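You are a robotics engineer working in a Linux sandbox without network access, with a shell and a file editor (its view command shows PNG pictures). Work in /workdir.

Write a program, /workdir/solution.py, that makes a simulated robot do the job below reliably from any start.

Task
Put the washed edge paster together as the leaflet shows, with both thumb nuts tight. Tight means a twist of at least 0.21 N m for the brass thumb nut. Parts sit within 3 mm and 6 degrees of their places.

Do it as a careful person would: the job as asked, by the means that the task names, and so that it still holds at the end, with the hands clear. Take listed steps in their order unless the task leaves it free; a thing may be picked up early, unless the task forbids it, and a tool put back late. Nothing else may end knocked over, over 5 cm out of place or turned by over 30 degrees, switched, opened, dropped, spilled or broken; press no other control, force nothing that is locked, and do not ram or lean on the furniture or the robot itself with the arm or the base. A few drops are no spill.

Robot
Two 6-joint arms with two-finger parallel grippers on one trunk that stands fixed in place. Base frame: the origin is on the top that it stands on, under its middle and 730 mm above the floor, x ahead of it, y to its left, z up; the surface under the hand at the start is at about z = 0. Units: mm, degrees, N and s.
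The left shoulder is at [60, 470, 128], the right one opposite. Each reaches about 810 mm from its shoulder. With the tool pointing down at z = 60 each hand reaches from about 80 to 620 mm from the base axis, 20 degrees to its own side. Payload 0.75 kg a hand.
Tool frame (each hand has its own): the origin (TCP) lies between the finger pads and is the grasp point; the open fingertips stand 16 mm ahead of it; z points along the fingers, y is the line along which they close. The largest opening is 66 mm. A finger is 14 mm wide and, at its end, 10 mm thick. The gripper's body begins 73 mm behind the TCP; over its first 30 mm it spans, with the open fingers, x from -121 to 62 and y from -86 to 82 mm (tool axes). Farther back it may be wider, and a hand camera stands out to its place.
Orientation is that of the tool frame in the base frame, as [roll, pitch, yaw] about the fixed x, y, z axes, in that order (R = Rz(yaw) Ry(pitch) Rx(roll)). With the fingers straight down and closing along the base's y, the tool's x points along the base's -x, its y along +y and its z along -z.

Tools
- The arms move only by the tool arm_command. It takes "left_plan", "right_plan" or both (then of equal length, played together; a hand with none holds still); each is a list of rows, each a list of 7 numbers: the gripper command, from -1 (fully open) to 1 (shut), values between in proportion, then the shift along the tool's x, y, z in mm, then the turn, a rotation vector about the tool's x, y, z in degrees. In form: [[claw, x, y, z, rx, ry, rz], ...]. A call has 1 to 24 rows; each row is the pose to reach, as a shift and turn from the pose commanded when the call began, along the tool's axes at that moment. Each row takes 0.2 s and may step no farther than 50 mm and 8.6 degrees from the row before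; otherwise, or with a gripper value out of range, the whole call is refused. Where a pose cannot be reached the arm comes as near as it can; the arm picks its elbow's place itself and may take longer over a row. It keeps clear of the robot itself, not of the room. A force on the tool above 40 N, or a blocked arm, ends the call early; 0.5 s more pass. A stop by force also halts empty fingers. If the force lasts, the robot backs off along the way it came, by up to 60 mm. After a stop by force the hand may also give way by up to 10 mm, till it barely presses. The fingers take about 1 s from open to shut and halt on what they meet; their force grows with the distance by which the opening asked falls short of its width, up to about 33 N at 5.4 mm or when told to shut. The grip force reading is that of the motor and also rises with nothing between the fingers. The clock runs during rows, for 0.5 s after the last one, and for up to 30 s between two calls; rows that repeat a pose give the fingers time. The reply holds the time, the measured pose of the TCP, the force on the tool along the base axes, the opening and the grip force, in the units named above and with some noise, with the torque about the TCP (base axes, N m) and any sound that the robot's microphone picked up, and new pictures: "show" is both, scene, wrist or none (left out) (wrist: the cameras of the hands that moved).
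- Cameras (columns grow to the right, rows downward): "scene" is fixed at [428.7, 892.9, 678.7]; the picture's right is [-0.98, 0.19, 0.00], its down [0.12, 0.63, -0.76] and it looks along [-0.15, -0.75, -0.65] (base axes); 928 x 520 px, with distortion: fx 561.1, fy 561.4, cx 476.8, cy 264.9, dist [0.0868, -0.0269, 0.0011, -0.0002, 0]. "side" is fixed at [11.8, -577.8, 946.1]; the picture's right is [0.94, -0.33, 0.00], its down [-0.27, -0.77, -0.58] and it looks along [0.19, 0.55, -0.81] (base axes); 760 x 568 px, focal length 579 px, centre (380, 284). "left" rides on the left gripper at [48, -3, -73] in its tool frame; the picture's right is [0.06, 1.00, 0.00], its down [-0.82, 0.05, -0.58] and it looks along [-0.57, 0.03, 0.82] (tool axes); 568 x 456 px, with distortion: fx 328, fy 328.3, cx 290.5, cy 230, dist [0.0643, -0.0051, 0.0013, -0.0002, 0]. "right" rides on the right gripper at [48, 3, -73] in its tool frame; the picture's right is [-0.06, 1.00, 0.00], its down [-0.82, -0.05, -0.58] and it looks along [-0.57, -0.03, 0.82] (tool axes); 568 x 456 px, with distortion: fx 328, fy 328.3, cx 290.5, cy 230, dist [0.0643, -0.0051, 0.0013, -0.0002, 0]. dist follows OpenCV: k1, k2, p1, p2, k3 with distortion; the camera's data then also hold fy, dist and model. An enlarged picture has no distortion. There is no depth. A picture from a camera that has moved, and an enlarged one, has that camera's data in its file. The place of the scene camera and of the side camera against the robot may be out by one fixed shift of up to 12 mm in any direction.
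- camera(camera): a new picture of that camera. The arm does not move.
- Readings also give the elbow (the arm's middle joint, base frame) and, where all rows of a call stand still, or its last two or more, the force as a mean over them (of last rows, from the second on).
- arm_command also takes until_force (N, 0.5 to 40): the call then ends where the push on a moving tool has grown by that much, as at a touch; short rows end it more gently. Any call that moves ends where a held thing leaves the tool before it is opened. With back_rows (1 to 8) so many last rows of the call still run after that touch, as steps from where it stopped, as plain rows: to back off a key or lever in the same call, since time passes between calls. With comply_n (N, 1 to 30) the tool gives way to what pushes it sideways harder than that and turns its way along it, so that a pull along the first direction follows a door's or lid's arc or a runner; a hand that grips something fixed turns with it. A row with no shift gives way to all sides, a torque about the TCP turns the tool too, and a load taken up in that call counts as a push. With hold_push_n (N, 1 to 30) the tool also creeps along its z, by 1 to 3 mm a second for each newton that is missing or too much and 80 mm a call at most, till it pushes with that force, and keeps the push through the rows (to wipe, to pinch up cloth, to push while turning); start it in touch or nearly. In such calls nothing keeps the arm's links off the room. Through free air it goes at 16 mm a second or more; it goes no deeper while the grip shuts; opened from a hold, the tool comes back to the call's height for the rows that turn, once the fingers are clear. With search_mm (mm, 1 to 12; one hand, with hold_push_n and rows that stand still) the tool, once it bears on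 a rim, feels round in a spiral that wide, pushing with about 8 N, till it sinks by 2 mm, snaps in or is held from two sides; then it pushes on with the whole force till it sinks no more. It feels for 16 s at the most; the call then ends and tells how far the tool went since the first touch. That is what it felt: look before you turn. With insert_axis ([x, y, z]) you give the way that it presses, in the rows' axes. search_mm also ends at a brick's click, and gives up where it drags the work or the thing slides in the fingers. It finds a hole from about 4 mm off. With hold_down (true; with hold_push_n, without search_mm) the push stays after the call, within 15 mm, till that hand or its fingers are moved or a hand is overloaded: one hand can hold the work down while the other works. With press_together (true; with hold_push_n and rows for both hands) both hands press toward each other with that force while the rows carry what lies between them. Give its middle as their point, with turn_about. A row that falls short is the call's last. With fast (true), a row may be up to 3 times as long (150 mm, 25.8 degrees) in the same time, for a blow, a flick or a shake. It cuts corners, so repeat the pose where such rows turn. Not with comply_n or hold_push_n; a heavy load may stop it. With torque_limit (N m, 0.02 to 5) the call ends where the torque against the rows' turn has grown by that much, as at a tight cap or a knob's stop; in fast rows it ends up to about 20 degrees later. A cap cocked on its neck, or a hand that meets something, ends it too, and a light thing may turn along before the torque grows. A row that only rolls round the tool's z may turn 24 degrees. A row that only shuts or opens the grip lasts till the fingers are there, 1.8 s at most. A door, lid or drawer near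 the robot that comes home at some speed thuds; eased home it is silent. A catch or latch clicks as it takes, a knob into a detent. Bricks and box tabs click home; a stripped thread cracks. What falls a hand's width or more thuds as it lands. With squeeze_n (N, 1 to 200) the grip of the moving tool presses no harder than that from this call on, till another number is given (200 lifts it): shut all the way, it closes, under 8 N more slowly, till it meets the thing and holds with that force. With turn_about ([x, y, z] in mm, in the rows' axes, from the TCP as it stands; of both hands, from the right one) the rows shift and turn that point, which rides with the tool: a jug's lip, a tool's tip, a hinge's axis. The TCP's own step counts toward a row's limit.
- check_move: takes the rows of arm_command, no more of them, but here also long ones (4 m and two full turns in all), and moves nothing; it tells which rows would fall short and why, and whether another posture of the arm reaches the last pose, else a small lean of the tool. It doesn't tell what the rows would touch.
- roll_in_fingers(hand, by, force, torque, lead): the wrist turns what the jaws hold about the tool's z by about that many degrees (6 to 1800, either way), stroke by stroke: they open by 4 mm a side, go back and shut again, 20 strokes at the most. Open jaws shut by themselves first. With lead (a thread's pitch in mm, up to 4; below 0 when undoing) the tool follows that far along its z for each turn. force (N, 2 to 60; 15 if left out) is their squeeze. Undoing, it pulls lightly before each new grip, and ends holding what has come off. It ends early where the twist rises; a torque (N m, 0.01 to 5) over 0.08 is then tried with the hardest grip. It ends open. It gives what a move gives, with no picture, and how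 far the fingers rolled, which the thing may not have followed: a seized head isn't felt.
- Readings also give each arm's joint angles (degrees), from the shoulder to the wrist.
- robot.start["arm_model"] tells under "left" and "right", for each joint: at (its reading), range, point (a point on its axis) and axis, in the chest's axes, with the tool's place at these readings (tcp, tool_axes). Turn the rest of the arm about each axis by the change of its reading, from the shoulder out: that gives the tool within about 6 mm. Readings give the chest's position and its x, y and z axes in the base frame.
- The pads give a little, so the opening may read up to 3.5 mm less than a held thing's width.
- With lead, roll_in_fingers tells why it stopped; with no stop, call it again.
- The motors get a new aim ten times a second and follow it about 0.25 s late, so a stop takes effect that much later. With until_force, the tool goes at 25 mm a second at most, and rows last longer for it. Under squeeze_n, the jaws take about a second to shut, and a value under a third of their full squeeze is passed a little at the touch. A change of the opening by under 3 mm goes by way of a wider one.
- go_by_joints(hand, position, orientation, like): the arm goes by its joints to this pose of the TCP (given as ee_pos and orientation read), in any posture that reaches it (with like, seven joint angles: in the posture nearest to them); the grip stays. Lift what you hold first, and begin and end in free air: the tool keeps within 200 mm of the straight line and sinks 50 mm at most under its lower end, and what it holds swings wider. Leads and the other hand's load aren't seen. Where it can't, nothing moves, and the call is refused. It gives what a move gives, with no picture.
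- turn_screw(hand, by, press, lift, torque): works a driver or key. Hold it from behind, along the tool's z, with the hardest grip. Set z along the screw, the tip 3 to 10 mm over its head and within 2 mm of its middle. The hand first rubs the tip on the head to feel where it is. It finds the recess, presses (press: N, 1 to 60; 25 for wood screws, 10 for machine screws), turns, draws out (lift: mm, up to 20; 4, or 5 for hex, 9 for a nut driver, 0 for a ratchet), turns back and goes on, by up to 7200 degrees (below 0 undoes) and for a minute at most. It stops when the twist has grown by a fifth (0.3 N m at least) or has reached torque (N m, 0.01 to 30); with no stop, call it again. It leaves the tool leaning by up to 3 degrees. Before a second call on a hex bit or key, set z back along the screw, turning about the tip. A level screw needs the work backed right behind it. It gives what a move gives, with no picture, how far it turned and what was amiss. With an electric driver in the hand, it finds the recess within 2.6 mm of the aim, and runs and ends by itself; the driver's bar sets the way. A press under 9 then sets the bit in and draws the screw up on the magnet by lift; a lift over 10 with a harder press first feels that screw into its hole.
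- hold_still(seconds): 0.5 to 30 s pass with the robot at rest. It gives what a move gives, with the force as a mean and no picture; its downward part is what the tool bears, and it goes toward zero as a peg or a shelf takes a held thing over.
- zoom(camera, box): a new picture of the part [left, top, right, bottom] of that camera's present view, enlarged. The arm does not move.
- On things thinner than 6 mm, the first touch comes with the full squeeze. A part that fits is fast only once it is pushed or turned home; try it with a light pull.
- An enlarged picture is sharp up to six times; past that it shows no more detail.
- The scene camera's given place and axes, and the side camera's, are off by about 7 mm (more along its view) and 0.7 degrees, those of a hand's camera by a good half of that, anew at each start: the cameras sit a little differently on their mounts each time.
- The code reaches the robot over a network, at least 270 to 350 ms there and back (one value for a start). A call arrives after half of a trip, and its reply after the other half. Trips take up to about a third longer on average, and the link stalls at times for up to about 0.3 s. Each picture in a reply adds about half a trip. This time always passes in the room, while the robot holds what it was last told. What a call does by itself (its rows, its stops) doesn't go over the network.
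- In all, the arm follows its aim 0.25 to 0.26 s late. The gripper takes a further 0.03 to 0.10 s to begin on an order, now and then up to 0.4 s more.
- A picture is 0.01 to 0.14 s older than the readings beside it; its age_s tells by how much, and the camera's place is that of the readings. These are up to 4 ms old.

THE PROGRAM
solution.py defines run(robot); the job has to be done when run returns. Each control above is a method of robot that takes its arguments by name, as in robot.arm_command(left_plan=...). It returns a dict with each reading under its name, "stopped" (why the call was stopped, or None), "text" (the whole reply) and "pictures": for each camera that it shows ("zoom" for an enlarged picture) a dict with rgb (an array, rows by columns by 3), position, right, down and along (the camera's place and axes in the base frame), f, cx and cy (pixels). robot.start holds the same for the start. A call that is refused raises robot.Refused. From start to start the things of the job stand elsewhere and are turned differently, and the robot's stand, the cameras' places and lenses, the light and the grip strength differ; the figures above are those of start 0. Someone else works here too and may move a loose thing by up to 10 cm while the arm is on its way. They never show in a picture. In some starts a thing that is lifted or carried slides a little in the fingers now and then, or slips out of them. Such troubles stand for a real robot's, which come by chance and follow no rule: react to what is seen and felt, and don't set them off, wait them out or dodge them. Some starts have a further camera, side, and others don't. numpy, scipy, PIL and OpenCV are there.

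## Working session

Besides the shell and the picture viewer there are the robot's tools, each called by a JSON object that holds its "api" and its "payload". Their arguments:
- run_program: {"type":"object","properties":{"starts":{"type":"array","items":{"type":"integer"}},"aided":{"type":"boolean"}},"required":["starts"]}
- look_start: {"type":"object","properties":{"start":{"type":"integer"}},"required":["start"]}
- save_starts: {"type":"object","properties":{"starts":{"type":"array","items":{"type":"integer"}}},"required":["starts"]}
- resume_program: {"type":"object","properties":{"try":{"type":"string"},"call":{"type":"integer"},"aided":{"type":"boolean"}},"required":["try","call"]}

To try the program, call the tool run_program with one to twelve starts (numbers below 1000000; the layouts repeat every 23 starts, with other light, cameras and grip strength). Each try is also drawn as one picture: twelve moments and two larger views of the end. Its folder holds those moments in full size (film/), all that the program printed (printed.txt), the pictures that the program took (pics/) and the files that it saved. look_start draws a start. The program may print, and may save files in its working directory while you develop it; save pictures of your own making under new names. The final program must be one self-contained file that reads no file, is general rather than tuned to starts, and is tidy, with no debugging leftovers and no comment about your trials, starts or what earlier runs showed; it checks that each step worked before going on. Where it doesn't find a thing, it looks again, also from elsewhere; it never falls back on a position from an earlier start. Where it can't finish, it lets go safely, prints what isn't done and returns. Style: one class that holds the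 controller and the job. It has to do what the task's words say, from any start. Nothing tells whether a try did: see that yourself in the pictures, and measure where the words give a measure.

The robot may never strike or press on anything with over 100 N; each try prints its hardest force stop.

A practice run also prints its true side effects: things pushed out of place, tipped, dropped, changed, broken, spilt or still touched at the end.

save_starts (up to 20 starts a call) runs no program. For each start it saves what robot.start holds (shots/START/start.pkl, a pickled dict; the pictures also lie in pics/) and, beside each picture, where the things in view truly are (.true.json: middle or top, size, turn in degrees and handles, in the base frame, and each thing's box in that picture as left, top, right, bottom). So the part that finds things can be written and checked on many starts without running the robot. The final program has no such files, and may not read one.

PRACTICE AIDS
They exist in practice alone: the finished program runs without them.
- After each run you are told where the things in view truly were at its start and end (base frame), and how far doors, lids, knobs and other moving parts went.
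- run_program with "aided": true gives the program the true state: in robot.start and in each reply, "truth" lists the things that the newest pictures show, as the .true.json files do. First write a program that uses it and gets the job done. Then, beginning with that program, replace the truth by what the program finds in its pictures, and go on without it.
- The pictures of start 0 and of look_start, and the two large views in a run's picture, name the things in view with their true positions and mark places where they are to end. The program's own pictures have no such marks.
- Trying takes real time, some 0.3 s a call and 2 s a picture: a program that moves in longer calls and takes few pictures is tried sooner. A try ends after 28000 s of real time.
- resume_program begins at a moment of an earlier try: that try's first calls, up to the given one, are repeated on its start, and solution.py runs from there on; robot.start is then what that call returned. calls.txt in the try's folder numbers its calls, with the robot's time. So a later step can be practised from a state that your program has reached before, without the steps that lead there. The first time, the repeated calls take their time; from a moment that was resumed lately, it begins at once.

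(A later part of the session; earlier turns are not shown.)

```bash
cd /workdir; ls; wc -l src/*.py; cat src/a_geom.py src/b_view.py
```

```text
__pycache__
dev.py
dims.py
ex.py
harness.py
lay.py
lay.txt
mont.py
pics
pk.py
runs
shots
solution.py
src
start0
t1.py
t10.py
t11.py
t12.py
t13.py
t14.py
t15.py
t16.py
t17.py
t2.py
t3.py
t4.py
t5.py
t6.py
t7.py
t8.py
t9.py
v
  173 src/a_geom.py
  255 src/b_view.py
  207 src/c_models.py
  162 src/d_arm.py
  247 src/e_plan.py
  346 src/g_job.py
 1390 total
import functools
import itertools
from types import SimpleNamespace as Record

import cv2
import numpy as np
from scipy.ndimage import gaussian_filter1d, maximum_filter1d
from scipy.spatial import ConvexHull
from scipy.spatial.transform import Rotation

X, Y, Z = np.eye(3)
DOWN = np.diag([-1.0, 1.0, -1.0, 1.0])


# ---------------------------------------------------------------- poses (4 x 4, mm, degrees)

def shift(x=0.0, y=0.0, z=0.0):
    pose = np.eye(4)
    pose[:3, 3] = x, y, z
    return pose


def turn(axis, degrees):
    pose = np.eye(4)
    pose[:3, :3] = cv2.Rodrigues(np.radians(degrees) * np.asarray(axis, float))[0]
    return pose


def inv(pose):
    out = np.eye(4)
    out[:3, :3] = pose[:3, :3].T
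    out[:3, 3] = -pose[:3, :3].T @ pose[:3, 3]
    return out


def carry(pose, points):
    return points @ pose[:3, :3].T + pose[:3, 3]


def from_step(step):
    """The pose that shifts by step[:3] and turns by the rotation vector step[3:]."""
    pose = turn(step[3:], 1.0)
    pose[:3, 3] = step[:3]
    return pose


def to_step(pose):
    return np.r_[pose[:3, 3], np.degrees(Rotation.from_matrix(pose[:3, :3]).as_rotvec())]


def unit(vectors):
    return vectors / (np.linalg.norm(vectors, axis=-1, keepdims=True) + 1e-12)


def yaw_of(pose):
    return np.degrees(np.arctan2(pose[1, 0], pose[0, 0]))


def wrap(degrees):
    return (degrees + 180.0) % 360.0 - 180.0


# ---------------------------------------------------------------- shapes: unions of convex solids

def solid(corners, colour=None, rounding=0.0):
    """A convex solid. One without a colour is only kept clear of, and never looked for in a picture."""
    return Record(corners=np.array(corners, float), colour=colour, rounding=rounding)


def block(xs, ys, zs, colour=None, rounding=0.0):
    return solid(list(itertools.product(xs, ys, zs)), colour, rounding)


def circle(radius, sides):
    angles = np.arange(sides) * 2 * np.pi / sides
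    return radius * np.c_[np.cos(angles), np.sin(angles)]


def peg(x, y, profile, colour=None, sides=16):
    """An upright round solid; profile lists (z, radius)."""
    return solid([(x + a, y + b, z) for z, r in profile for a, b in circle(r, sides)], colour)


def drum(profile, colour, sides=24):
    """A round solid about the x axis; profile lists (x, radius)."""
    return solid([(x, a, b) for x, r in profile for a, b in circle(r, sides)], colour)


def faces_and_edges(corners):
    hull = ConvexHull(corners)
    _, first, face_of = np.unique(hull.equations.round(5) + 0.0, axis=0, return_index=True, return_inverse=True)
    planes, face_of, edges = hull.equations[first], face_of.ravel(), []
    for i, triangle in enumerate(hull.simplices):
        for k, j in enumerate(hull.neighbors[i]):
            if j > i and planes[face_of[i], :3] @ planes[face_of[j], :3] < 0.99999:
                a, b = np.delete(triangle, k)
                edges.append((corners[a], corners[b], planes[face_of[i], :3], planes[face_of[j], :3]))
    return planes, edges


def depth_inside(shape, points):
    """How deep each point lies in the shape (below 0: about how far outside)."""
    height = shape.planes[:, :3] @ points.T + shape.planes[:, 3:]
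    return -np.min([face.max(axis=0) for face in np.split(height, shape.first_plane[1:])], axis=0)


def make_shape(solids, rims=(), spacing=1.0, coarse=5.0):
    """Planes for ray and clearance tests, and points along the edges that a camera can see.

    rims are further outlines on its top or bottom, such as holes, as (corner points, colour)."""
    planes, rows, colours, wire = [], [], [], []

    def add_edge(a, b, normal_a, normal_b, rounding, colour):
        count = max(1, round(np.linalg.norm(b - a) / spacing))
        for share in (np.arange(count) + 0.5) / count:
            rows.append(np.r_[a + share * (b - a), unit(b - a), normal_a, normal_b, rounding])
            colours.append(colour)

    for part in solids:
        faces, edges = faces_and_edges(part.corners)
        planes.append(faces)
        for edge in edges:
            wire.append(np.linspace(edge[0], edge[1], int(np.linalg.norm(edge[1] - edge[0]) / coarse) + 2))
            if part.colour:
                add_edge(*edge, part.rounding, part.colour)
    for outline, colour in rims:
        facing = Z if outline[0, 2] > 0 else -Z
        for a, b in zip(outline, np.roll(outline, -1, axis=0)):
            add_edge(a, b, facing, facing, -1.0, colour)
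    corners = np.vstack([part.corners for part in solids])
    shape = Record(solids=solids, planes=np.vstack(planes), low=corners.min(axis=0), high=corners.max(axis=0),
                   first_plane=np.cumsum([0] + [len(p) for p in planes[:-1]]), corners=corners)
    wire = np.vstack(wire)
    shape.wire = wire[np.unique((wire / 2).round(), axis=0, return_index=True)[1]]
    shape.middle = (shape.low + shape.high) / 2
    shape.radius = np.linalg.norm(corners - shape.middle, axis=1).max()
    if rows:
        rows = np.array(rows)
        points, normal_a, normal_b, rim = rows[:, :3], rows[:, 6:9], rows[:, 9:12], rows[:, 12] < 0
        overlap = (normal_a * normal_b).sum(axis=1, keepdims=True)
        covered = sum(depth_inside(shape, points + 0.15 * face + 0.3 * unit(overlap * face - other)) > 0
                      for face, other in ((normal_a, normal_b), (normal_b, normal_a)))
        keep = np.flatnonzero(rim | (covered == 0))
        keep = np.random.default_rng(0).permutation(keep)
        shape.edge = Record(point=points[keep], along=rows[keep, 3:6], normal_a=normal_a[keep],
                            normal_b=normal_b[keep], rounding=np.maximum(rows[keep, 12], 0), rim=rim[keep],
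                            colour=np.array(colours)[keep])
    return shape


def gap_between(shape_a, pose_a, shape_b, pose_b, far=30.0):
    """About how far apart two shapes are; below 0 where they overlap, and at most far."""
    if np.linalg.norm(carry(pose_a, shape_a.middle) - carry(pose_b, shape_b.middle)) > (
            shape_a.radius + shape_b.radius + far):
        return far
    gap, between = far, inv(pose_b) @ pose_a
    for shape, points in ((shape_b, carry(between, shape_a.wire)), (shape_a, carry(inv(between), shape_b.wire))):
        points = points[((points > shape.low - gap) & (points < shape.high + gap)).all(axis=1)]
        if len(points):
            gap = min(gap, -depth_inside(shape, points).max())
    return gap


def hidden_by(shape, eye, points, margin=0.0):
    """Whether the shape, grown by margin, lies between the eye and each point (all in the shape's axes)."""
    normals = shape.planes[:, :3].astype(np.float32)
    start = normals @ eye.astype(np.float32) + (shape.planes[:, 3] - margin).astype(np.float32)
    slope = (points - eye).astype(np.float32) @ normals.T
    slope[np.abs(slope) < 1e-6] = 1e-6
    cross = -start / slope
    enter = np.maximum.reduceat(np.where(slope < 0, cross, 0.0), shape.first_plane, axis=1)
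    leave = np.minimum.reduceat(np.where(slope > 0, cross, 1.0), shape.first_plane, axis=1)
    return (enter < leave).any(axis=1)


# ---------------------------------------------------------------- pictures

def camera_pose(picture):
    pose = np.eye(4)
    u, _, vt = np.linalg.svd(np.c_[picture["right"], picture["down"], picture["along"]])
    pose[:3, :3], pose[:3, 3] = u @ vt, picture["position"]
    return pose


def make_view(picture, white=None):
    """A picture with its lens, as log brightness and two colour shares, white balanced on the grey table."""
    rgb = np.asarray(picture["rgb"], np.float32) + 6.0
    if white is None:
        sample = rgb[::4, ::4].reshape(-1, 3)
        sample = sample[(sample.min(axis=1) > 65) & (sample.max(axis=1) < 1.35 * sample.min(axis=1))]
        white = np.median(sample / sample.mean(axis=1, keepdims=True), axis=0) if len(sample) > 50 else np.ones(3)
    rgb = cv2.GaussianBlur(rgb / np.float32(white), (0, 0), 0.7)
    red, green, blue = cv2.split(rgb)
    total = red + green + blue
    tone = cv2.merge([np.log(total / 3), 2.12 * (red - green) / total, 1.22 * (red + green - 2 * blue) / total])
    return Record(rgb=picture["rgb"], tone=tone, white=white, pose=camera_pose(picture), size=rgb.shape[1::-1],
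                  focal=np.array([picture["f"], picture.get("fy", picture["f"])]), masks={}, slopes=None,
                  centre=np.array([picture["cx"], picture["cy"]]) - 0.5,
                  dist=np.array(picture.get("dist", np.zeros(5)), float))


def project(view, points):
    """Pixels of points given in the camera's axes."""
    flat = points[..., :2] / np.maximum(points[..., 2:], 1.0)
    x, y = flat[..., 0], flat[..., 1]
    k1, k2, p1, p2 = view.dist[:4]
    square = np.minimum(x * x + y * y, 2.0)
    bent = flat * (1 + k1 * square + k2 * square ** 2)[..., None]
    bent[..., 0] += 2 * p1 * x * y + p2 * (square + 2 * x * x)
    bent[..., 1] += 2 * p2 * x * y + p1 * (square + 2 * y * y)
    return bent * view.focal + view.centre


def rays(view, pixels):
    """Directions, in the camera's axes, of the given pixels."""
    lens = np.array([[view.focal[0], 0, view.centre[0]], [0, view.focal[1], view.centre[1]], [0, 0, 1]])
    flat = cv2.undistortPoints(np.asarray(pixels, float).reshape(-1, 1, 2), lens, view.dist).reshape(-1, 2)
    return np.c_[flat, np.ones(len(flat))]


def in_picture(view, pixels, border=2):
    return ((pixels >= border) & (pixels <= np.array(view.size) - 1 - border)).all(axis=-1)


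HUES = {"green": (188, 22, 0.14), "blue": (246, 14, 0.28), "red": (33, 9, 0.42), "gold": (73, 8, 0.42),
        "wood": (57, 6, 0.28)}


def colour_mask(view, colour):
    """How well, from 0 to 1, each pixel has the colour; any colour not in HUES stands for a grey."""
    if colour not in view.masks:
        a, b = view.tone[..., 1], view.tone[..., 2]
        strength = np.hypot(a, b)
        if colour in HUES:
            hue, width, least = HUES[colour]
            off = np.abs(wrap(np.degrees(np.arctan2(b, a)) - hue))
            mask = np.clip(2.0 - off / width, 0, 1) * np.clip(2 * strength / least - 1, 0, 1)
        else:
            mask = np.clip(2.5 - strength / 0.1, 0, 1)
        view.masks[colour] = mask.astype(np.float32)
    return view.masks[colour]


def sample(image, pixels):
    pixels = pixels.astype(np.float32)
    return cv2.remap(image, pixels[..., 0], pixels[..., 1], cv2.INTER_LINEAR, borderMode=cv2.BORDER_REPLICATE)


def outline_mask(view, shape, pose):
    """The pixels that the shape covers when it has this pose in the camera's axes."""
    mask = np.zeros(view.size[::-1], np.uint8)
    for part in shape.solids:
        pixels = np.clip(project(view, carry(pose, part.corners)), -4000, 4000)
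        cv2.fillConvexPoly(mask, cv2.convexHull((pixels * 8).round().astype(np.int32)), 1, shift=3)
    return mask


def visible_edges(view, shape, pose, screens=(), most=500):
    """The edge points of a shape that this view shows. Poses are in the camera's axes.

    screens lists (shape, pose, margin) of other things that may stand in the way."""
    edge, eye = shape.edge, inv(pose)[:3, 3]
    sight = unit(edge.point - eye)
    face_a, face_b = -(edge.normal_a * sight).sum(axis=1), -(edge.normal_b * sight).sum(axis=1)
    contour = face_a * face_b < 0
    sharp = (edge.normal_a * edge.normal_b).sum(axis=1) < 0.8
    crease = (np.minimum(face_a, face_b) > 0.08) & (sharp | edge.rim) & (edge.colour != "black")
    side = np.cross(sight, edge.along)
    index = np.flatnonzero((contour | crease) & (np.linalg.norm(side, axis=1) > 0.25))
    index = index[in_picture(view, project(view, carry(pose, edge.point[index])), 3)][:3 * most]
    middle = unit(edge.normal_a[index] + edge.normal_b[index])
    side = unit(side[index])
    side *= np.where((side * middle).sum(axis=1) < 0, -1, 1)[:, None]
    clear = ~hidden_by(shape, eye, edge.point[index] + 0.2 * middle - 0.3 * sight[index])
    points = edge.point[index] + edge.rounding[index, None] * (
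        np.where(contour[index, None], side, middle) - np.sqrt(2) * middle)
    seen = carry(pose, points)
    clear &= seen[:, 2] > 20
    for other, other_pose, margin in screens:
        back = inv(other_pose)
        clear[clear] = ~hidden_by(other, back[:3, 3], carry(back, seen[clear]), margin)
    keep = np.flatnonzero(clear)[:most]
    index, points, seen, side = index[keep], points[keep], seen[keep], side[keep]
    pixels = project(view, seen)
    tangent = unit(project(view, seen + 0.1 * edge.along[index] @ pose[:3, :3].T) - pixels)
    normal = np.c_[tangent[:, 1], -tangent[:, 0]]
    outward = project(view, seen + 0.1 * side @ pose[:3, :3].T) - pixels
    normal *= np.where((normal * outward).sum(axis=1) < 0, -1, 1)[:, None]
    outer = contour[index] & ~hidden_by(shape, eye, eye + 1.6 * (edge.point[index] + 1.5 * side - eye))
    return Record(index=index, point=points, pixel=pixels, normal=normal, contour=contour[index], outer=outer,
                  colour=edge.colour[index])


def edge_strength(view, edges, reach):
    """For each edge point, how much the picture looks like that edge at -reach .. reach pixels across it."""
    if view.slopes is None:
        weighted = view.tone * np.float32([1.0, 1.3, 1.3])
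        view.slopes = [cv2.Scharr(weighted, -1, *order, scale=1 / 32) for order in ((1, 0), (0, 1))]
    normal = edges.normal[:, None, :]
    tangent = normal[..., ::-1] * (1, -1)
    line = edges.pixel[:, None, :] + np.arange(-reach, reach + 1)[None, :, None] * normal
    slope_x, slope_y = (sum(sample(s, line + k * tangent) for k in (-2, -1, 0, 1, 2)) / 5 for s in view.slopes)
    across = np.linalg.norm(slope_x * normal[..., :1] + slope_y * normal[..., 1:], axis=2)
    along = np.linalg.norm(slope_x * tangent[..., :1] + slope_y * tangent[..., 1:], axis=2)
    weight = np.clip(1.5 - 2.5 * along / (across + 1e-4), 0, 1) * in_picture(view, line)
    for colour in set(edges.colour):
        rows = edges.colour == colour
        mask = colour_mask(view, colour)
        inner, beyond = (sample(mask, line[rows] + k * normal[rows]) for k in (-2.5, 2.5))
        if colour in HUES:
            weight[rows] *= np.where(edges.outer[rows, None], inner * (1 - 0.85 * beyond), inner * beyond)
        else:
            weight[rows] *= 0.15 + 0.85 * inner
    return across, weight


def find_peaks(across, weight, count=6):
    """The strongest few edges on each search line: where they are (pixels) and how good (0 to 1)."""
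    before, here, after = across[:, :-2], across[:, 1:-1], across[:, 2:]
    good = np.where((here > before) & (here >= after), weight[:, 1:-1] * here ** 2 / (here ** 2 + 0.02 ** 2), 0)
    place = np.arange(here.shape[1]) - here.shape[1] // 2 + 0.5 * (after - before) / np.maximum(
        2 * here - before - after, 1e-6) * (good > 0)
    best = np.argsort(-good, axis=1)[:, :count]
    return np.take_along_axis(place, best, 1), np.take_along_axis(good, best, 1)


def edge_jacobian(view, edges, pose):
    """Pixels that each edge point moves across its edge for a step of the shape in its own axes."""
    seen = carry(pose, edges.point)
    scale = edges.normal * view.focal / seen[:, 2:]
    pull = np.c_[scale, -(scale * seen[:, :2]).sum(axis=1) / seen[:, 2]] @ pose[:3, :3]
    return np.c_[pull, np.radians(np.cross(edges.point, pull))]


def settle(jacobian, place, good, starts, offset, widths, worth):
    """From each start, climb to the nearest step that lays the edges on peaks. Steps are in units of the prior."""
    steps = starts
    for width in widths:
        miss = place[None] - (steps @ jacobian.T).astype(np.float32)[..., None]
        like = good[None] * np.exp(-0.5 * (miss / width) ** 2)
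        total = like.sum(axis=2) + 0.15
        share = like.sum(axis=2) / total * worth / width ** 2
        pull = (like * miss).sum(axis=2) / total * worth / width ** 2
        stiffness = np.einsum("sn,ni,nj->sij", share, jacobian, jacobian, optimize=True) + np.eye(len(offset))
        steps = steps + np.linalg.solve(stiffness, (pull @ jacobian - steps - offset)[..., None])[..., 0]
    score = worth * np.log(total / 0.15).sum(axis=1) - 0.5 * ((steps + offset) ** 2).sum(axis=1)
    return steps, score, stiffness, like.max(axis=2)


def best_starts(jacobian, place, good, offset, reach, rng, keep=10):
    """Search the whole prior, from coarse to fine, for the steps that lay most edges on peaks."""
    table = np.zeros((len(place), 2 * reach + 1), np.float32)
    np.maximum.at(table, (np.arange(len(place))[:, None], np.clip(place.round().astype(int) + reach, 0, 2 * reach)),
                  good)
    rows, size = np.arange(len(place)) * table.shape[1], len(offset)
    moves, directions = np.linalg.eigh(jacobian.T @ jacobian / len(place))
    moves = np.sqrt(np.maximum(moves, 1e-9))
    steps = np.vstack([np.zeros(size), 1.2 * rng.normal(size=(2500, size)) - offset])
    width = max(moves.max() / 5, 1.0)
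    while True:
        field = gaussian_filter1d(maximum_filter1d(table, int(width) * 2 + 1, axis=1), 0.6 * width, axis=1)
        columns = np.clip((steps @ jacobian.T).round().astype(int) + reach, 0, 2 * reach)
        score = field.ravel()[rows + columns].mean(axis=1) - 0.003 * ((steps + offset) ** 2).sum(axis=1)
        steps = steps[np.argsort(-score)[:60]]
        if width <= 1.0:
            break
        width = max(width / 1.7, 1.0)
        spread = np.minimum(1.3 * width / moves, 0.6)
        steps = np.vstack([steps, np.repeat(steps, 25, axis=0) + rng.normal(size=(1500, size)) * spread @ directions.T])
    chosen = [steps[0]]
    for step in steps[1:]:
        if len(chosen) < keep and min(np.linalg.norm((step - other) @ directions * moves) for other in chosen) > 1.0:
            chosen.append(step)
    return np.array(chosen)


def fit_shape(views, shape, guess, spread, search=True, most=400):
    """Lay a shape's edges on the pictures.

    views lists (view, the camera's pose, screens) in the axes of guess. spread (6 x k) is the square root of
    the guess's covariance, as steps in the shape's own axes. Gives the pose, its covariance and the share of
    the edges that were found."""
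    rng = np.random.default_rng(1)
    offset, pose = np.zeros(spread.shape[1]), guess
    fit = Record(pose=guess, support=0.0, outer_support=0.0, count=0, covariance=spread @ spread.T, score=0.0)
    for stage in ("wide", "near", "fine") if search else ("near", "fine"):
        seen = []
        for view, camera, screens in views:
            back = inv(camera)
            edges = visible_edges(view, shape, back @ pose, [(s, back @ p, m) for s, p, m in screens], most)
            if len(edges.index) >= 8:
                seen.append((view, edges, edge_jacobian(view, edges, back @ pose) @ spread))
        if not seen:
            return fit
        jacobian = np.vstack([item[2] for item in seen])
        doubt = np.percentile(np.linalg.norm(jacobian, axis=1), 90)
        reach = int(np.clip({"wide": 3 * doubt + 4, "near": min(doubt + 4, 9), "fine": 4}[stage], 4, 110))
        peaks = [find_peaks(*edge_strength(view, edges, reach + 1), count=min(reach // 2 + 1, 12))
                 for view, edges, _ in seen]
        place, good = (np.vstack(column).astype(np.float32) for column in zip(*peaks))
        worth = min(1.0, 60.0 / len(place))
        if stage == "fine":
            starts, widths = np.zeros((1, len(offset))), (1.2, 1.0, 0.8, 0.8, 0.8, 0.8)
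        else:
            narrow = 1.0 if stage == "wide" else min(1.0, 3.0 / doubt)
            starts = narrow * best_starts(jacobian * narrow, place, good, offset * narrow, reach, rng)
            widths = (2.0, 1.5, 1.2, 1.0, 1.0)
        steps, score, stiffness, found = settle(jacobian, place, good, starts, offset, widths, worth)
        best = np.argmax(score)
        offset, pose = offset + steps[best], pose @ from_step(spread @ steps[best])
    outer = np.concatenate([edges.outer for _, edges, _ in seen])
    found = np.minimum(found[best] / 0.4, 1.0)
    return Record(pose=pose, support=found.mean(), outer_support=found[outer].mean() if outer.any() else 0.0,
                  count=len(found), covariance=spread @ np.linalg.inv(stiffness[best]) @ spread.T,
                  score=score[best], surprise=np.linalg.norm(offset))


def spread_of(millimetres, degrees, axes=np.eye(4)):
    """A spread (6 x 6) for shifts along and turns about the given axes, which are a pose in the shape's own."""
    spread = np.zeros((6, 6))
    spread[:3, :3] = spread[3:, 3:] = axes[:3, :3]
    spread[:3, 3:] = np.radians(np.cross(axes[:3, 3], axes[:3, :3].T).T)
    return spread * np.r_[np.broadcast_to(millimetres, 3), np.broadcast_to(degrees, 3)]


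def root_of(covariance):
    sizes, directions = np.linalg.eigh(covariance)
    return directions * np.sqrt(np.maximum(sizes, 1e-9))
```

```bash
cd /workdir; cat src/c_models.py src/d_arm.py
```

```text
# ---------------------------------------------------------------- the edge paster and what stands around it

def frame_shape():
    """Origin under the middle of the base plate; x to the right and y to the rear, seen from the label."""
    parts = [block((-105, 105), (-80, 80), (0, 14), "green", 3.0)]

    def wall(xs, ys, top, rounding=0.4):
        parts.append(block(xs, ys, (13.99, top), "green", rounding))

    for side in (-1, 1):
        def across(*values):
            return [side * value for value in values]

        wall(across(71.85, 84.15), (19.9, 41.7), 93, 1.0)
        wall(across(71.85, 84.15), (-25.7, -3.9), 93, 1.0)
        wall(across(71.85, 84.15), (-25.7, 41.7), 34, 1.0)
        parts.append(peg(78 * side, 31, [(92.99, 4), (117.8, 4), (119, 3)], "steel"))
        parts.append(peg(78 * side, -15, [(92.99, 3), (99.8, 3), (101.8, 2)], "steel"))
        wall(across(46.6, 50.6), (-10, 26), 22)
        wall((-30, 30), np.add(8, across(28.1, 32)), 22)
        wall(across(40.6, 45.6), (42.2, 67.6), 26)
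        for xs, ys in (((40.5, 44.5), (-73.4, -22.7)), ((53.6, 57.6), (-73.4, -22.7)),
                       ((40.5, 57.6), (-73.4, -69.6)), ((40.5, 57.6), (-26.6, -22.7))):
            wall(across(*xs), ys, 26)
    wall((-45.6, 45.6), (62.6, 67.6), 26)
    wall((-30, 30), (39.9, 43.4), 22)
    return make_shape(parts, spacing=1.5)


def bearing_shape(colour, floor, height):
    parts = [block((-13, 13), (-11.1, 11.1), (0, floor), colour)]
    for side in (-1, 1):
        cheek = [(5.5, floor - 0.01), (11.1, floor - 0.01), (11.1, height), (7.2, height), (5.5, height - 1.7)]
        parts.append(solid([(x, side * y, z) for x in (-13, 13) for y, z in cheek], colour))
        flange = [(8.3, 0), (13, 0), (13, height), (6.8, height), (6.8, 3)]
        parts += [solid([(end * x, side * y, z) for y in (11.09, 16) for x, z in flange], colour) for end in (-1, 1)]
    return make_shape(parts, spacing=0.5)


def roller_shape(radius, knob):
    parts = [drum([(-94, 5), (101 if knob else 94, 5)], "steel", 16),
             drum([(-64, 6.5), (-62, 8), (62, 8), (64, 6.5)], "steel"),
             drum([(-38, radius - 0.7), (-37.3, radius), (37.3, radius), (38, radius - 0.7)], "steel", 36)]
    if knob:
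        parts.append(drum([(100, 24.6), (101.3, 25.9), (112.7, 25.9), (114, 24.6)], "red", 36))
    return make_shape(parts)


def rounded_outline(half_x, half_y, radius, z):
    corner = circle(radius, 16)
    return np.array([(sx * (half_x - radius) + corner[k % 16, 0], sy * (half_y - radius) + corner[k % 16, 1], z)
                     for first, (sx, sy) in enumerate(((1, 1), (-1, 1), (-1, -1), (1, -1)))
                     for k in range(4 * first, 4 * first + 5)])


def trough_shape():
    return make_shape([solid(np.vstack([rounded_outline(46, 27.5, 2.5, z) for z in (0, 26)]), "white", 0.6)])


def keeper_shape():
    holes = [(np.c_[circle(4.6, 24) + (0, y), np.full(24, z)], "steel") for y in (-23, 23) for z in (0, 12)]
    return make_shape([block((-11, 11), (-36, 36), (0, 12), "steel", 0.3)], holes, 0.7)


def nut_shape():
    parts = [peg(0, 0, [(5.5, 13.75), (17, 13.75)], "gold", 24), peg(0, 0, [(0, 8.5), (5.51, 8.5)], "gold", 24)]
    return make_shape(parts, [(np.c_[circle(4.25, 24), np.full(24, z)], "gold") for z in (0, 17)], 0.5)


def wiper_shape():
    return make_shape([block((-40, 40), (0, 10), (0, 75), "red", 0.5), block((-40, 40), (0, 18), (0, 14), "red", 0.5),
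                       block((-37, 37), (-17.5, 0.01), (35, 39), "red", 0.5)])


def feed_table_shape():
    legs = [block((45 * side, 53 * side), (-27, 15), (0, 56), "gold", 0.5) for side in (-1, 1)]
    return make_shape([block((-53, 53), (-27, 27), (50, 56), "gold", 0.5),
                       block((-4, 4), (-27, 11), (50, 78), "gold", 0.5)] + legs)


def cradle_shape():
    parts = [block((-75, 75), (-62, 62), (0, 8.5), "wood", 0.3)]
    for xs in ((-57.5, -47.5), (47.5, 57.5)):
        parts.append(block(xs, (-59, 59), (8.49, 26), "wood"))
        parts += [block(xs, ys, (25.99, 36), "wood") for ys in ((-59, -46), (-27, -12), (12, 27), (46, 59))]
    return make_shape(parts, spacing=1.5)


def leaflet_shape():
    board = [(x, y, z) for x in (-210, 210) for y, z in ((-96.5, 3), (-93, 0), (46.5, 262), (43, 265))]
    return make_shape([solid(board, "white"), block((-175, 175), (-90, 96), (0, 4))], spacing=3.0, coarse=15.0)


def open_tips_shape():
    """The outline of the wide open fingertips, exact as the hand's own camera sees it."""
    corners = ((8.5, 33.1, 16), (-1.4, 32.6, 16), (-1.4, 33.1, 16), (18.1, 52, -30), (-16.3, 36.3, -30))
    shape = make_shape([solid([(x, side * y, z) for x, y, z in corners], "black") for side in (-1, 1)], spacing=0.5)
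    shape.edge = Record(**{name: rows[shape.edge.point[:, 2] > -29] for name, rows in vars(shape.edge).items()})
    return shape


def finger_solids(opening, sections):
    """A solid for each finger; sections lists (z, the span in x, the span in y from the pad outward)."""
    return [solid([(x, side * (opening / 2 + y), z) for z, xs, ys in sections for x in xs for y in ys])
            for side in (-1, 1)]


@functools.lru_cache(maxsize=None)
def finger_shape(opening):
    """Both fingers as the hand's camera sees them, opened by a whole number of millimetres."""
    front = ((FINGERTIP, (-1.5, 8.5), (0, 1.2)), (-30, (-18, 18.1), (3.4, 19)), (-44, (-25, 21), (4.5, 23)))
    root = ((-44, (-25, 25.5), (5.5, 26.5)), (-59, (-27, 27), (6.5, 26.5)), (-74, (-22, 22), (7, 26.5)))
    return make_shape(finger_solids(opening, front) + finger_solids(opening, root))


@functools.lru_cache(maxsize=None)
def hand_shape(opening):
    rail = [(a * x, b * y, z) for x, y in ((22, 80), (31, 15)) for a in (-1, 1) for b in (-1, 1) for z in (-74, -108)]
    housing = ((-121, -102), (-100, -89), (-28, -103), (-28, -125), (-118, -138))
    camera = ((52, -68), (30, -76), (30, -86), (53, -92), (64, -81))
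    finger = ((FINGERTIP, (-7, 8.5), (0, 10)), (-47, (-26, 27), (4.7, 26.5)), (-74, (-22, 22), (6.5, 26.5)))
    return make_shape(finger_solids(opening, finger) + [
        solid(rail), solid([(x, y, z) for x, z in housing for y in (-23, 23)]),
        solid([(x, y, z) for x, z in camera for y in (-10, 10)]), block((-34, 34), (-42, 42), (-235, -108))],
        coarse=6.0)


def grasps_round(point, axis, width, bite=6.0, cost=0.0, across=2.5):
    """Grasps that close along the axis on the point, from every side; the fingertips pass it by bite."""
    side = np.roll(axis, 1)
    level = np.eye(4)
    level[:3] = np.c_[np.cross(axis, side), axis, side, point]
    return [(level @ turn(Y, angle) @ turn(Z, flip) @ shift(-across, 0, bite - FINGERTIP), width, cost)
            for angle in range(0, 360, 10) for flip in (0, 180)]


def resting_poses(shape, centre, twins):
    """The different ways in which a shape with this centre of mass can lie on the table, upright first."""
    planes, downs, rests = faces_and_edges(shape.corners)[0], [], []
    for plane in planes[np.argsort(planes[:, 2])]:
        down, height = plane[:3], plane[:3] @ centre + plane[3]
        stable = (planes[:, :3] @ (centre - height * down) + planes[:, 3]).max() < 1e-3
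        if stable and all((twins[:, :3, :3] @ down @ other).max() < 0.985 for other in downs):
            axis = np.cross(down, -Z) if abs(down[2]) < 0.9999 else X
            downs.append(down)
            rests.append(shift(z=-plane[3]) @ turn(unit(axis), np.degrees(np.arccos(np.clip(-down[2], -1, 1)))))
    return rests


def make_kind(name, shape, colour, centre=(0, 0, 0), grasps=(), twins=(np.eye(4),), round_about=None):
    """twins are the turns that lay the part onto itself; round_about is the axis of a round part."""
    kind = Record(name=name, shape=shape, colour=colour, twins=np.array(twins), round_about=round_about,
                  centre=np.array(centre, float), rests=[np.eye(4)])
    if grasps:
        kind.grasps, kind.widths, kind.costs = (np.array(column) for column in zip(*grasps))
        kind.rests = resting_poses(shape, kind.centre, kind.twins)
    return kind


FINGERTIP, PAD_MIDDLE = 16.0, 2.5
HALF_TURNS = [np.eye(4), turn(Z, 180)]
ROLLS = [turn(X, angle) for angle in range(0, 360, 10)]

FRAME = make_kind("frame", frame_shape(), "green")
CRADLE = make_kind("cradle", cradle_shape(), "wood", twins=HALF_TURNS)
LEAFLET = make_kind("leaflet", leaflet_shape(), "white")
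TROUGH = make_kind("trough", trough_shape(), "white", (0, 0, 10), grasps_round((0, 0, 20), Y, 55), HALF_TURNS)
BRASS_BEARING = make_kind(
    "brass bearing", bearing_shape("gold", 12.5, 24), "gold", (0, 0, 11),
    grasps_round((0, 0, 9), X, 26, 5), HALF_TURNS)
BLUE_BEARING = make_kind(
    "blue bearing", bearing_shape("blue", 22.5, 34), "blue", (0, 0, 15),
    grasps_round((0, 0, 19), X, 26, 5) + grasps_round((0, 10, 27), X, 26, 5, 1.0), HALF_TURNS)
STEEL_ROLLER = make_kind(
    "steel roller", roller_shape(18, True), "red", (10, 0, 0), grasps_round((10, 0, 0), Y, 36, 7.5), ROLLS, X)
RUBBER_ROLLER = make_kind(
    "rubber roller", roller_shape(15, False), "steel", (0, 0, 0), grasps_round((0, 0, 0), Y, 30, 8),
    [half @ roll for half in HALF_TURNS for roll in ROLLS], X)
KEEPER = make_kind(
    "keeper plate", keeper_shape(), "steel", (0, 0, 6), grasps_round((0, 0, 6), X, 22, 3),
    HALF_TURNS + [shift(z=12) @ turn(axis, 180) for axis in (X, Y)])
NUT = make_kind(
    "thumb nut", nut_shape(), "gold", (0, 0, 10), grasps_round((0, 0, 11), X, 27.5, 5, across=0.0),
    [turn(Z, angle) for angle in range(0, 360, 15)], Z)
FEED_TABLE = make_kind(
    "feed table", feed_table_shape(), "gold", (0, -3, 43), grasps_round((0, -5, 66), X, 8, 7))
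WIPER = make_kind("wiper", wiper_shape(), "red", (0, 5, 34), grasps_round((0, 5, 60), Y, 10, 8))

# The leaflet's steps: the part, its places in the frame, and the height of its origin where it first meets the frame.
STEPS = [(TROUGH, [(0, 8, 14)], 22),
         (BRASS_BEARING, [(-78, 8, 34), (78, 8, 34)], 93),
         (STEEL_ROLLER, [(0, 8, 51.5)], 64),
         (BLUE_BEARING, [(-78, 8, 58), (78, 8, 58)], 93),
         (RUBBER_ROLLER, [(0, 8, 85.5)], 98),
         (KEEPER, [(-78, 8, 93), (78, 8, 93)], 119),
         (NUT, [(-78, 31, 105), (78, 31, 105)], 119),
         (FEED_TABLE, [(0, -42, 14)], 26),
         (WIPER, [(0, 44, 14)], 26)]

PEDESTAL = make_shape([peg(0, 0, [(-128, 112), (-112, 112)], sides=8), peg(0, 0, [(-112, 76), (-45, 76)], sides=12),
                       peg(0, 0, [(-45, 62), (35, 55)], sides=12)], coarse=12.0)
UPPER_ARM = make_shape([block((-22, 22), (-22, 22), (30, 290)), block((-30, 85), (-48, 48), (270, 330))], coarse=12.0)
MAST = make_shape([peg(-10, 0, [(0, 52), (150, 45)], sides=12),
                   solid([(x + a, b, z) for x, z in ((-10, 140), (-120, 600)) for a, b in circle(36, 8)])], coarse=12.0)
OPEN_TIPS = open_tips_shape()


# ---------------------------------------------------------------- the arms

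LINKS = (((0, 0, 0), Z), ((0, 0, 0), Y), ((59.55, 0, 300), Y), ((0, 0, 300), Z), ((0, 0, 0), Y), ((0, 0, 0), Z))
HAND_LENGTH = 199.7
LOWEST = np.array([-150.0, -80.0, 24.0, -110.0, 15.0, -168.0])
HIGHEST = np.array([150.0, 68.5, 168.0, 110.0, 122.0, 168.0])
# How far each hidden error may be: the joints' zeros, the shoulder's pose, the hand's pose on the wrist.
ERROR_SIZES = np.array([2.0, 1.0, 1.3, 3.0, 1.6, 2.6, 25, 25, 2, 0.3, 0.3, 0.1, 1.5, 1.5, 1.5, 0.3, 0.3, 0.3])


def link_poses(shoulder, joints):
    poses = [shoulder]
    for (offset, axis), angle in zip(LINKS, joints):
        link = turn(axis, angle)
        link[:3, 3] = offset
        poses.append(poses[-1] @ link)
    return poses[1:]


def tool_pose(shoulder, joints):
    return link_poses(shoulder, joints)[-1] @ shift(z=HAND_LENGTH)


def solve_joints(shoulder, tools):
    """The joint angles, elbow up, for any stack of tool poses. Out of reach, the elbow comes out straight."""
    local = inv(shoulder) @ tools
    x, y, z = np.moveaxis(local[..., :3, 3] - HAND_LENGTH * local[..., :3, 2], -1, 0)
    upper, fore, crook = np.hypot(59.55, 300), 300.0, np.arctan2(59.55, 300)
    bend = np.arccos(np.clip((x * x + y * y + z * z - upper ** 2 - fore ** 2) / (2 * upper * fore), -1, 1))
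    waist = np.arctan2(y, x)
    lift = np.arctan2(np.hypot(x, y), z) - np.arctan2(fore * np.sin(bend), upper + fore * np.cos(bend))
    cos, sin = np.cos([waist, lift + bend])[..., None], np.sin([waist, lift + bend])[..., None]
    outward = cos[0] * local[..., 0, :3] + sin[0] * local[..., 1, :3]
    row_x = cos[1] * outward - sin[1] * local[..., 2, :3]
    row_y = cos[0] * local[..., 1, :3] - sin[0] * local[..., 0, :3]
    row_z = sin[1] * outward + cos[1] * local[..., 2, :3]
    return np.degrees(np.stack([waist, lift - crook, bend + crook, np.arctan2(row_y[..., 2], row_x[..., 2]),
                                np.arccos(np.clip(row_z[..., 2], -1, 1)),
                                np.arctan2(row_z[..., 1], -row_z[..., 0])], axis=-1))


def tool_effects(shoulder, joints, point):
    """How a point of the tool shifts (mm) and the tool turns for a degree of each joint (6 x 6, base axes)."""
    poses = link_poses(shoulder, joints)
    axes = np.array([pose[:3, :3] @ axis for pose, (_, axis) in zip(poses, LINKS)])
    arms = carry(poses[-1], point + HAND_LENGTH * Z) - np.array([pose[:3, 3] for pose in poses])
    return np.c_[np.radians(np.cross(axes, arms)), axes].T


def read_joints(reply, hand, shoulder):
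    """The joint readings, which come in tenths of a degree, sharpened by the reading of the tool's place."""
    mirror = -1 if hand == "left" else 1
    joints = np.delete(reply[hand + "_joint angles"], 2) * (mirror, 1, 1, mirror, 1, mirror)
    effects = tool_effects(shoulder, joints, np.zeros(3))[:3]
    miss = reply[hand + "_ee_pos"] - tool_pose(shoulder, joints)[:3, 3]
    return joints + effects.T @ np.linalg.solve(effects @ effects.T + 8 * np.eye(3), miss)


def gravity_sag(joints):
    """By how many degrees the soft joints hang below their aim."""
    upper, fore = np.sin(np.radians([joints[1] + 11, joints[1] + joints[2]]))
    return np.array([0, 0.9 * upper + 0.63 * fore, 0.47 * fore, 0, 0, 0])


def friction_lag(joints):
    """By how many degrees, at the least, friction holds the joints back."""
    return 0.42 * np.abs(gravity_sag(joints)) + (0.08, 0.2, 0.19, 0.13, 0.15, 0.14)


def make_arm(hand, start):
    """An arm as its readings have it (drawn_...) and as it truly stands (shoulder, zeros, tip, mount)."""
    chest = shift(*start["chest position"]).round()
    shoulder = chest @ shift(*start["arm_model"][hand]["point"][1])
    joints = read_joints(start, hand, shoulder)
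    mount = inv(tool_pose(shoulder, joints)) @ camera_pose(start["pictures"][hand])
    arm = Record(hand=hand, drawn_shoulder=shoulder, drawn_mount=mount, mount=mount,
                 reading=joints, intent=joints, aim=joints - gravity_sag(joints), leaning=np.zeros(6), adrift=True,
                 claw=-1.0, opening=start[hand + "_opening"], load=None)
    return with_errors(arm, np.zeros(len(ERROR_SIZES)))


def with_errors(arm, errors):
    sizes = errors * ERROR_SIZES
    arm.errors, arm.zeros = errors, sizes[:6]
    arm.shoulder, arm.tip = arm.drawn_shoulder @ from_step(sizes[6:12]), from_step(sizes[12:])
    return arm


def tool_at(arm, joints):
    """Where the tool truly is at these joint readings."""
    return tool_pose(arm.shoulder, joints + arm.zeros) @ arm.tip


def joints_for(arm, tools):
    return solve_joints(arm.shoulder, tools @ inv(arm.tip)) - arm.zeros


def strain(arm, joints):
    """A cost that grows near the joints' limits and is infinite beyond them."""
    room = np.minimum(joints - LOWEST, HIGHEST - joints)
    room[..., 2] = np.minimum(room[..., 2], joints[..., 2] + arm.zeros[2] - LOWEST[2])
    cost = np.exp(-np.maximum(room, 0) / (5, 2, 11, 25, 6, 5)) @ (1, 1, 3, 1, 1, 1)
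    return np.where(room.min(axis=-1) < 0, np.inf, cost)


def lean_into_reach(arm, tool, most=40.0):
    """Joints that bring the TCP there with the hand tipped toward the shoulder as little as may be, or None."""
    joints = joints_for(arm, tool)
    if np.isfinite(strain(arm, joints)):
        return joints
    x, y = unit(tool[:2, 3] - arm.shoulder[:2, 3])
    leans = Rotation.from_rotvec(np.radians(np.arange(0.1, most, 0.1))[:, None] * (y, -x, 0)).as_matrix()
    tools = np.repeat(tool[None], len(leans), axis=0)
    tools[:, :3, :3] = leans @ tool[:3, :3]
    joints = joints_for(arm, tools)
    within = np.flatnonzero(np.isfinite(strain(arm, joints)))
    return joints[within[0]] if len(within) else None


def fine_step(arm, tool, point):
    """Joints that bring a point of the tool to where this pose has it.

    The three heavy joints cannot make a small step well, least of all backward: the others make up for them."""
    goal = lean_into_reach(arm, tool)
    if goal is None:
        return None
    change, effects = goal - arm.reading, tool_effects(arm.shoulder, arm.reading + arm.zeros, point)
    levers, weighted = np.linalg.norm(effects[:3], axis=0), effects * np.c_[[5, 5, 1.3, 2.5, 2.5, 2.5]]
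    wanted, free = weighted @ change, np.ones(6, bool)
    for _ in range(3):
        free[:3] &= (np.abs(change) * levers > np.where(change * arm.leaning < 0, 2.0, 0.6))[:3]
        change = np.zeros(6)
        change[free] = np.linalg.lstsq(weighted[:, free], wanted, rcond=1e-2)[0]
    return arm.reading + change


def frame_in_camera(arm, errors, joints, frame):
    trial = with_errors(Record(**vars(arm)), errors)
    return inv(tool_at(trial, joints) @ trial.mount) @ frame


def error_effects(arm, joints, frame):
    """The step of the frame, as the camera sees it, for each of the arm's hidden errors (6 x errors)."""
    back = inv(frame_in_camera(arm, arm.errors, joints, frame))
    return np.array([to_step(back @ frame_in_camera(arm, arm.errors + nudge, joints, frame)) / 0.01
                     for nudge in 0.01 * np.eye(len(arm.errors))]).T


def fit_errors(arm, sightings, frame):
    """Find the hidden errors that explain all sightings of the frame. Gives their covariance."""
    floor = np.diag([0.4, 0.4, 0.5, 0.12, 0.12, 0.12]) ** 2
    for _ in range(3):
        stiffness, pull = np.eye(len(arm.errors)), -arm.errors
        for joints, seen, covariance in sightings:
            effects = error_effects(arm, joints, frame)
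            miss = to_step(inv(frame_in_camera(arm, arm.errors, joints, frame)) @ seen)
            weight = np.linalg.inv(covariance + floor)
            stiffness, pull = stiffness + effects.T @ weight @ effects, pull + effects.T @ weight @ miss
        with_errors(arm, arm.errors + np.linalg.solve(stiffness, pull))
    return np.linalg.inv(stiffness)
```

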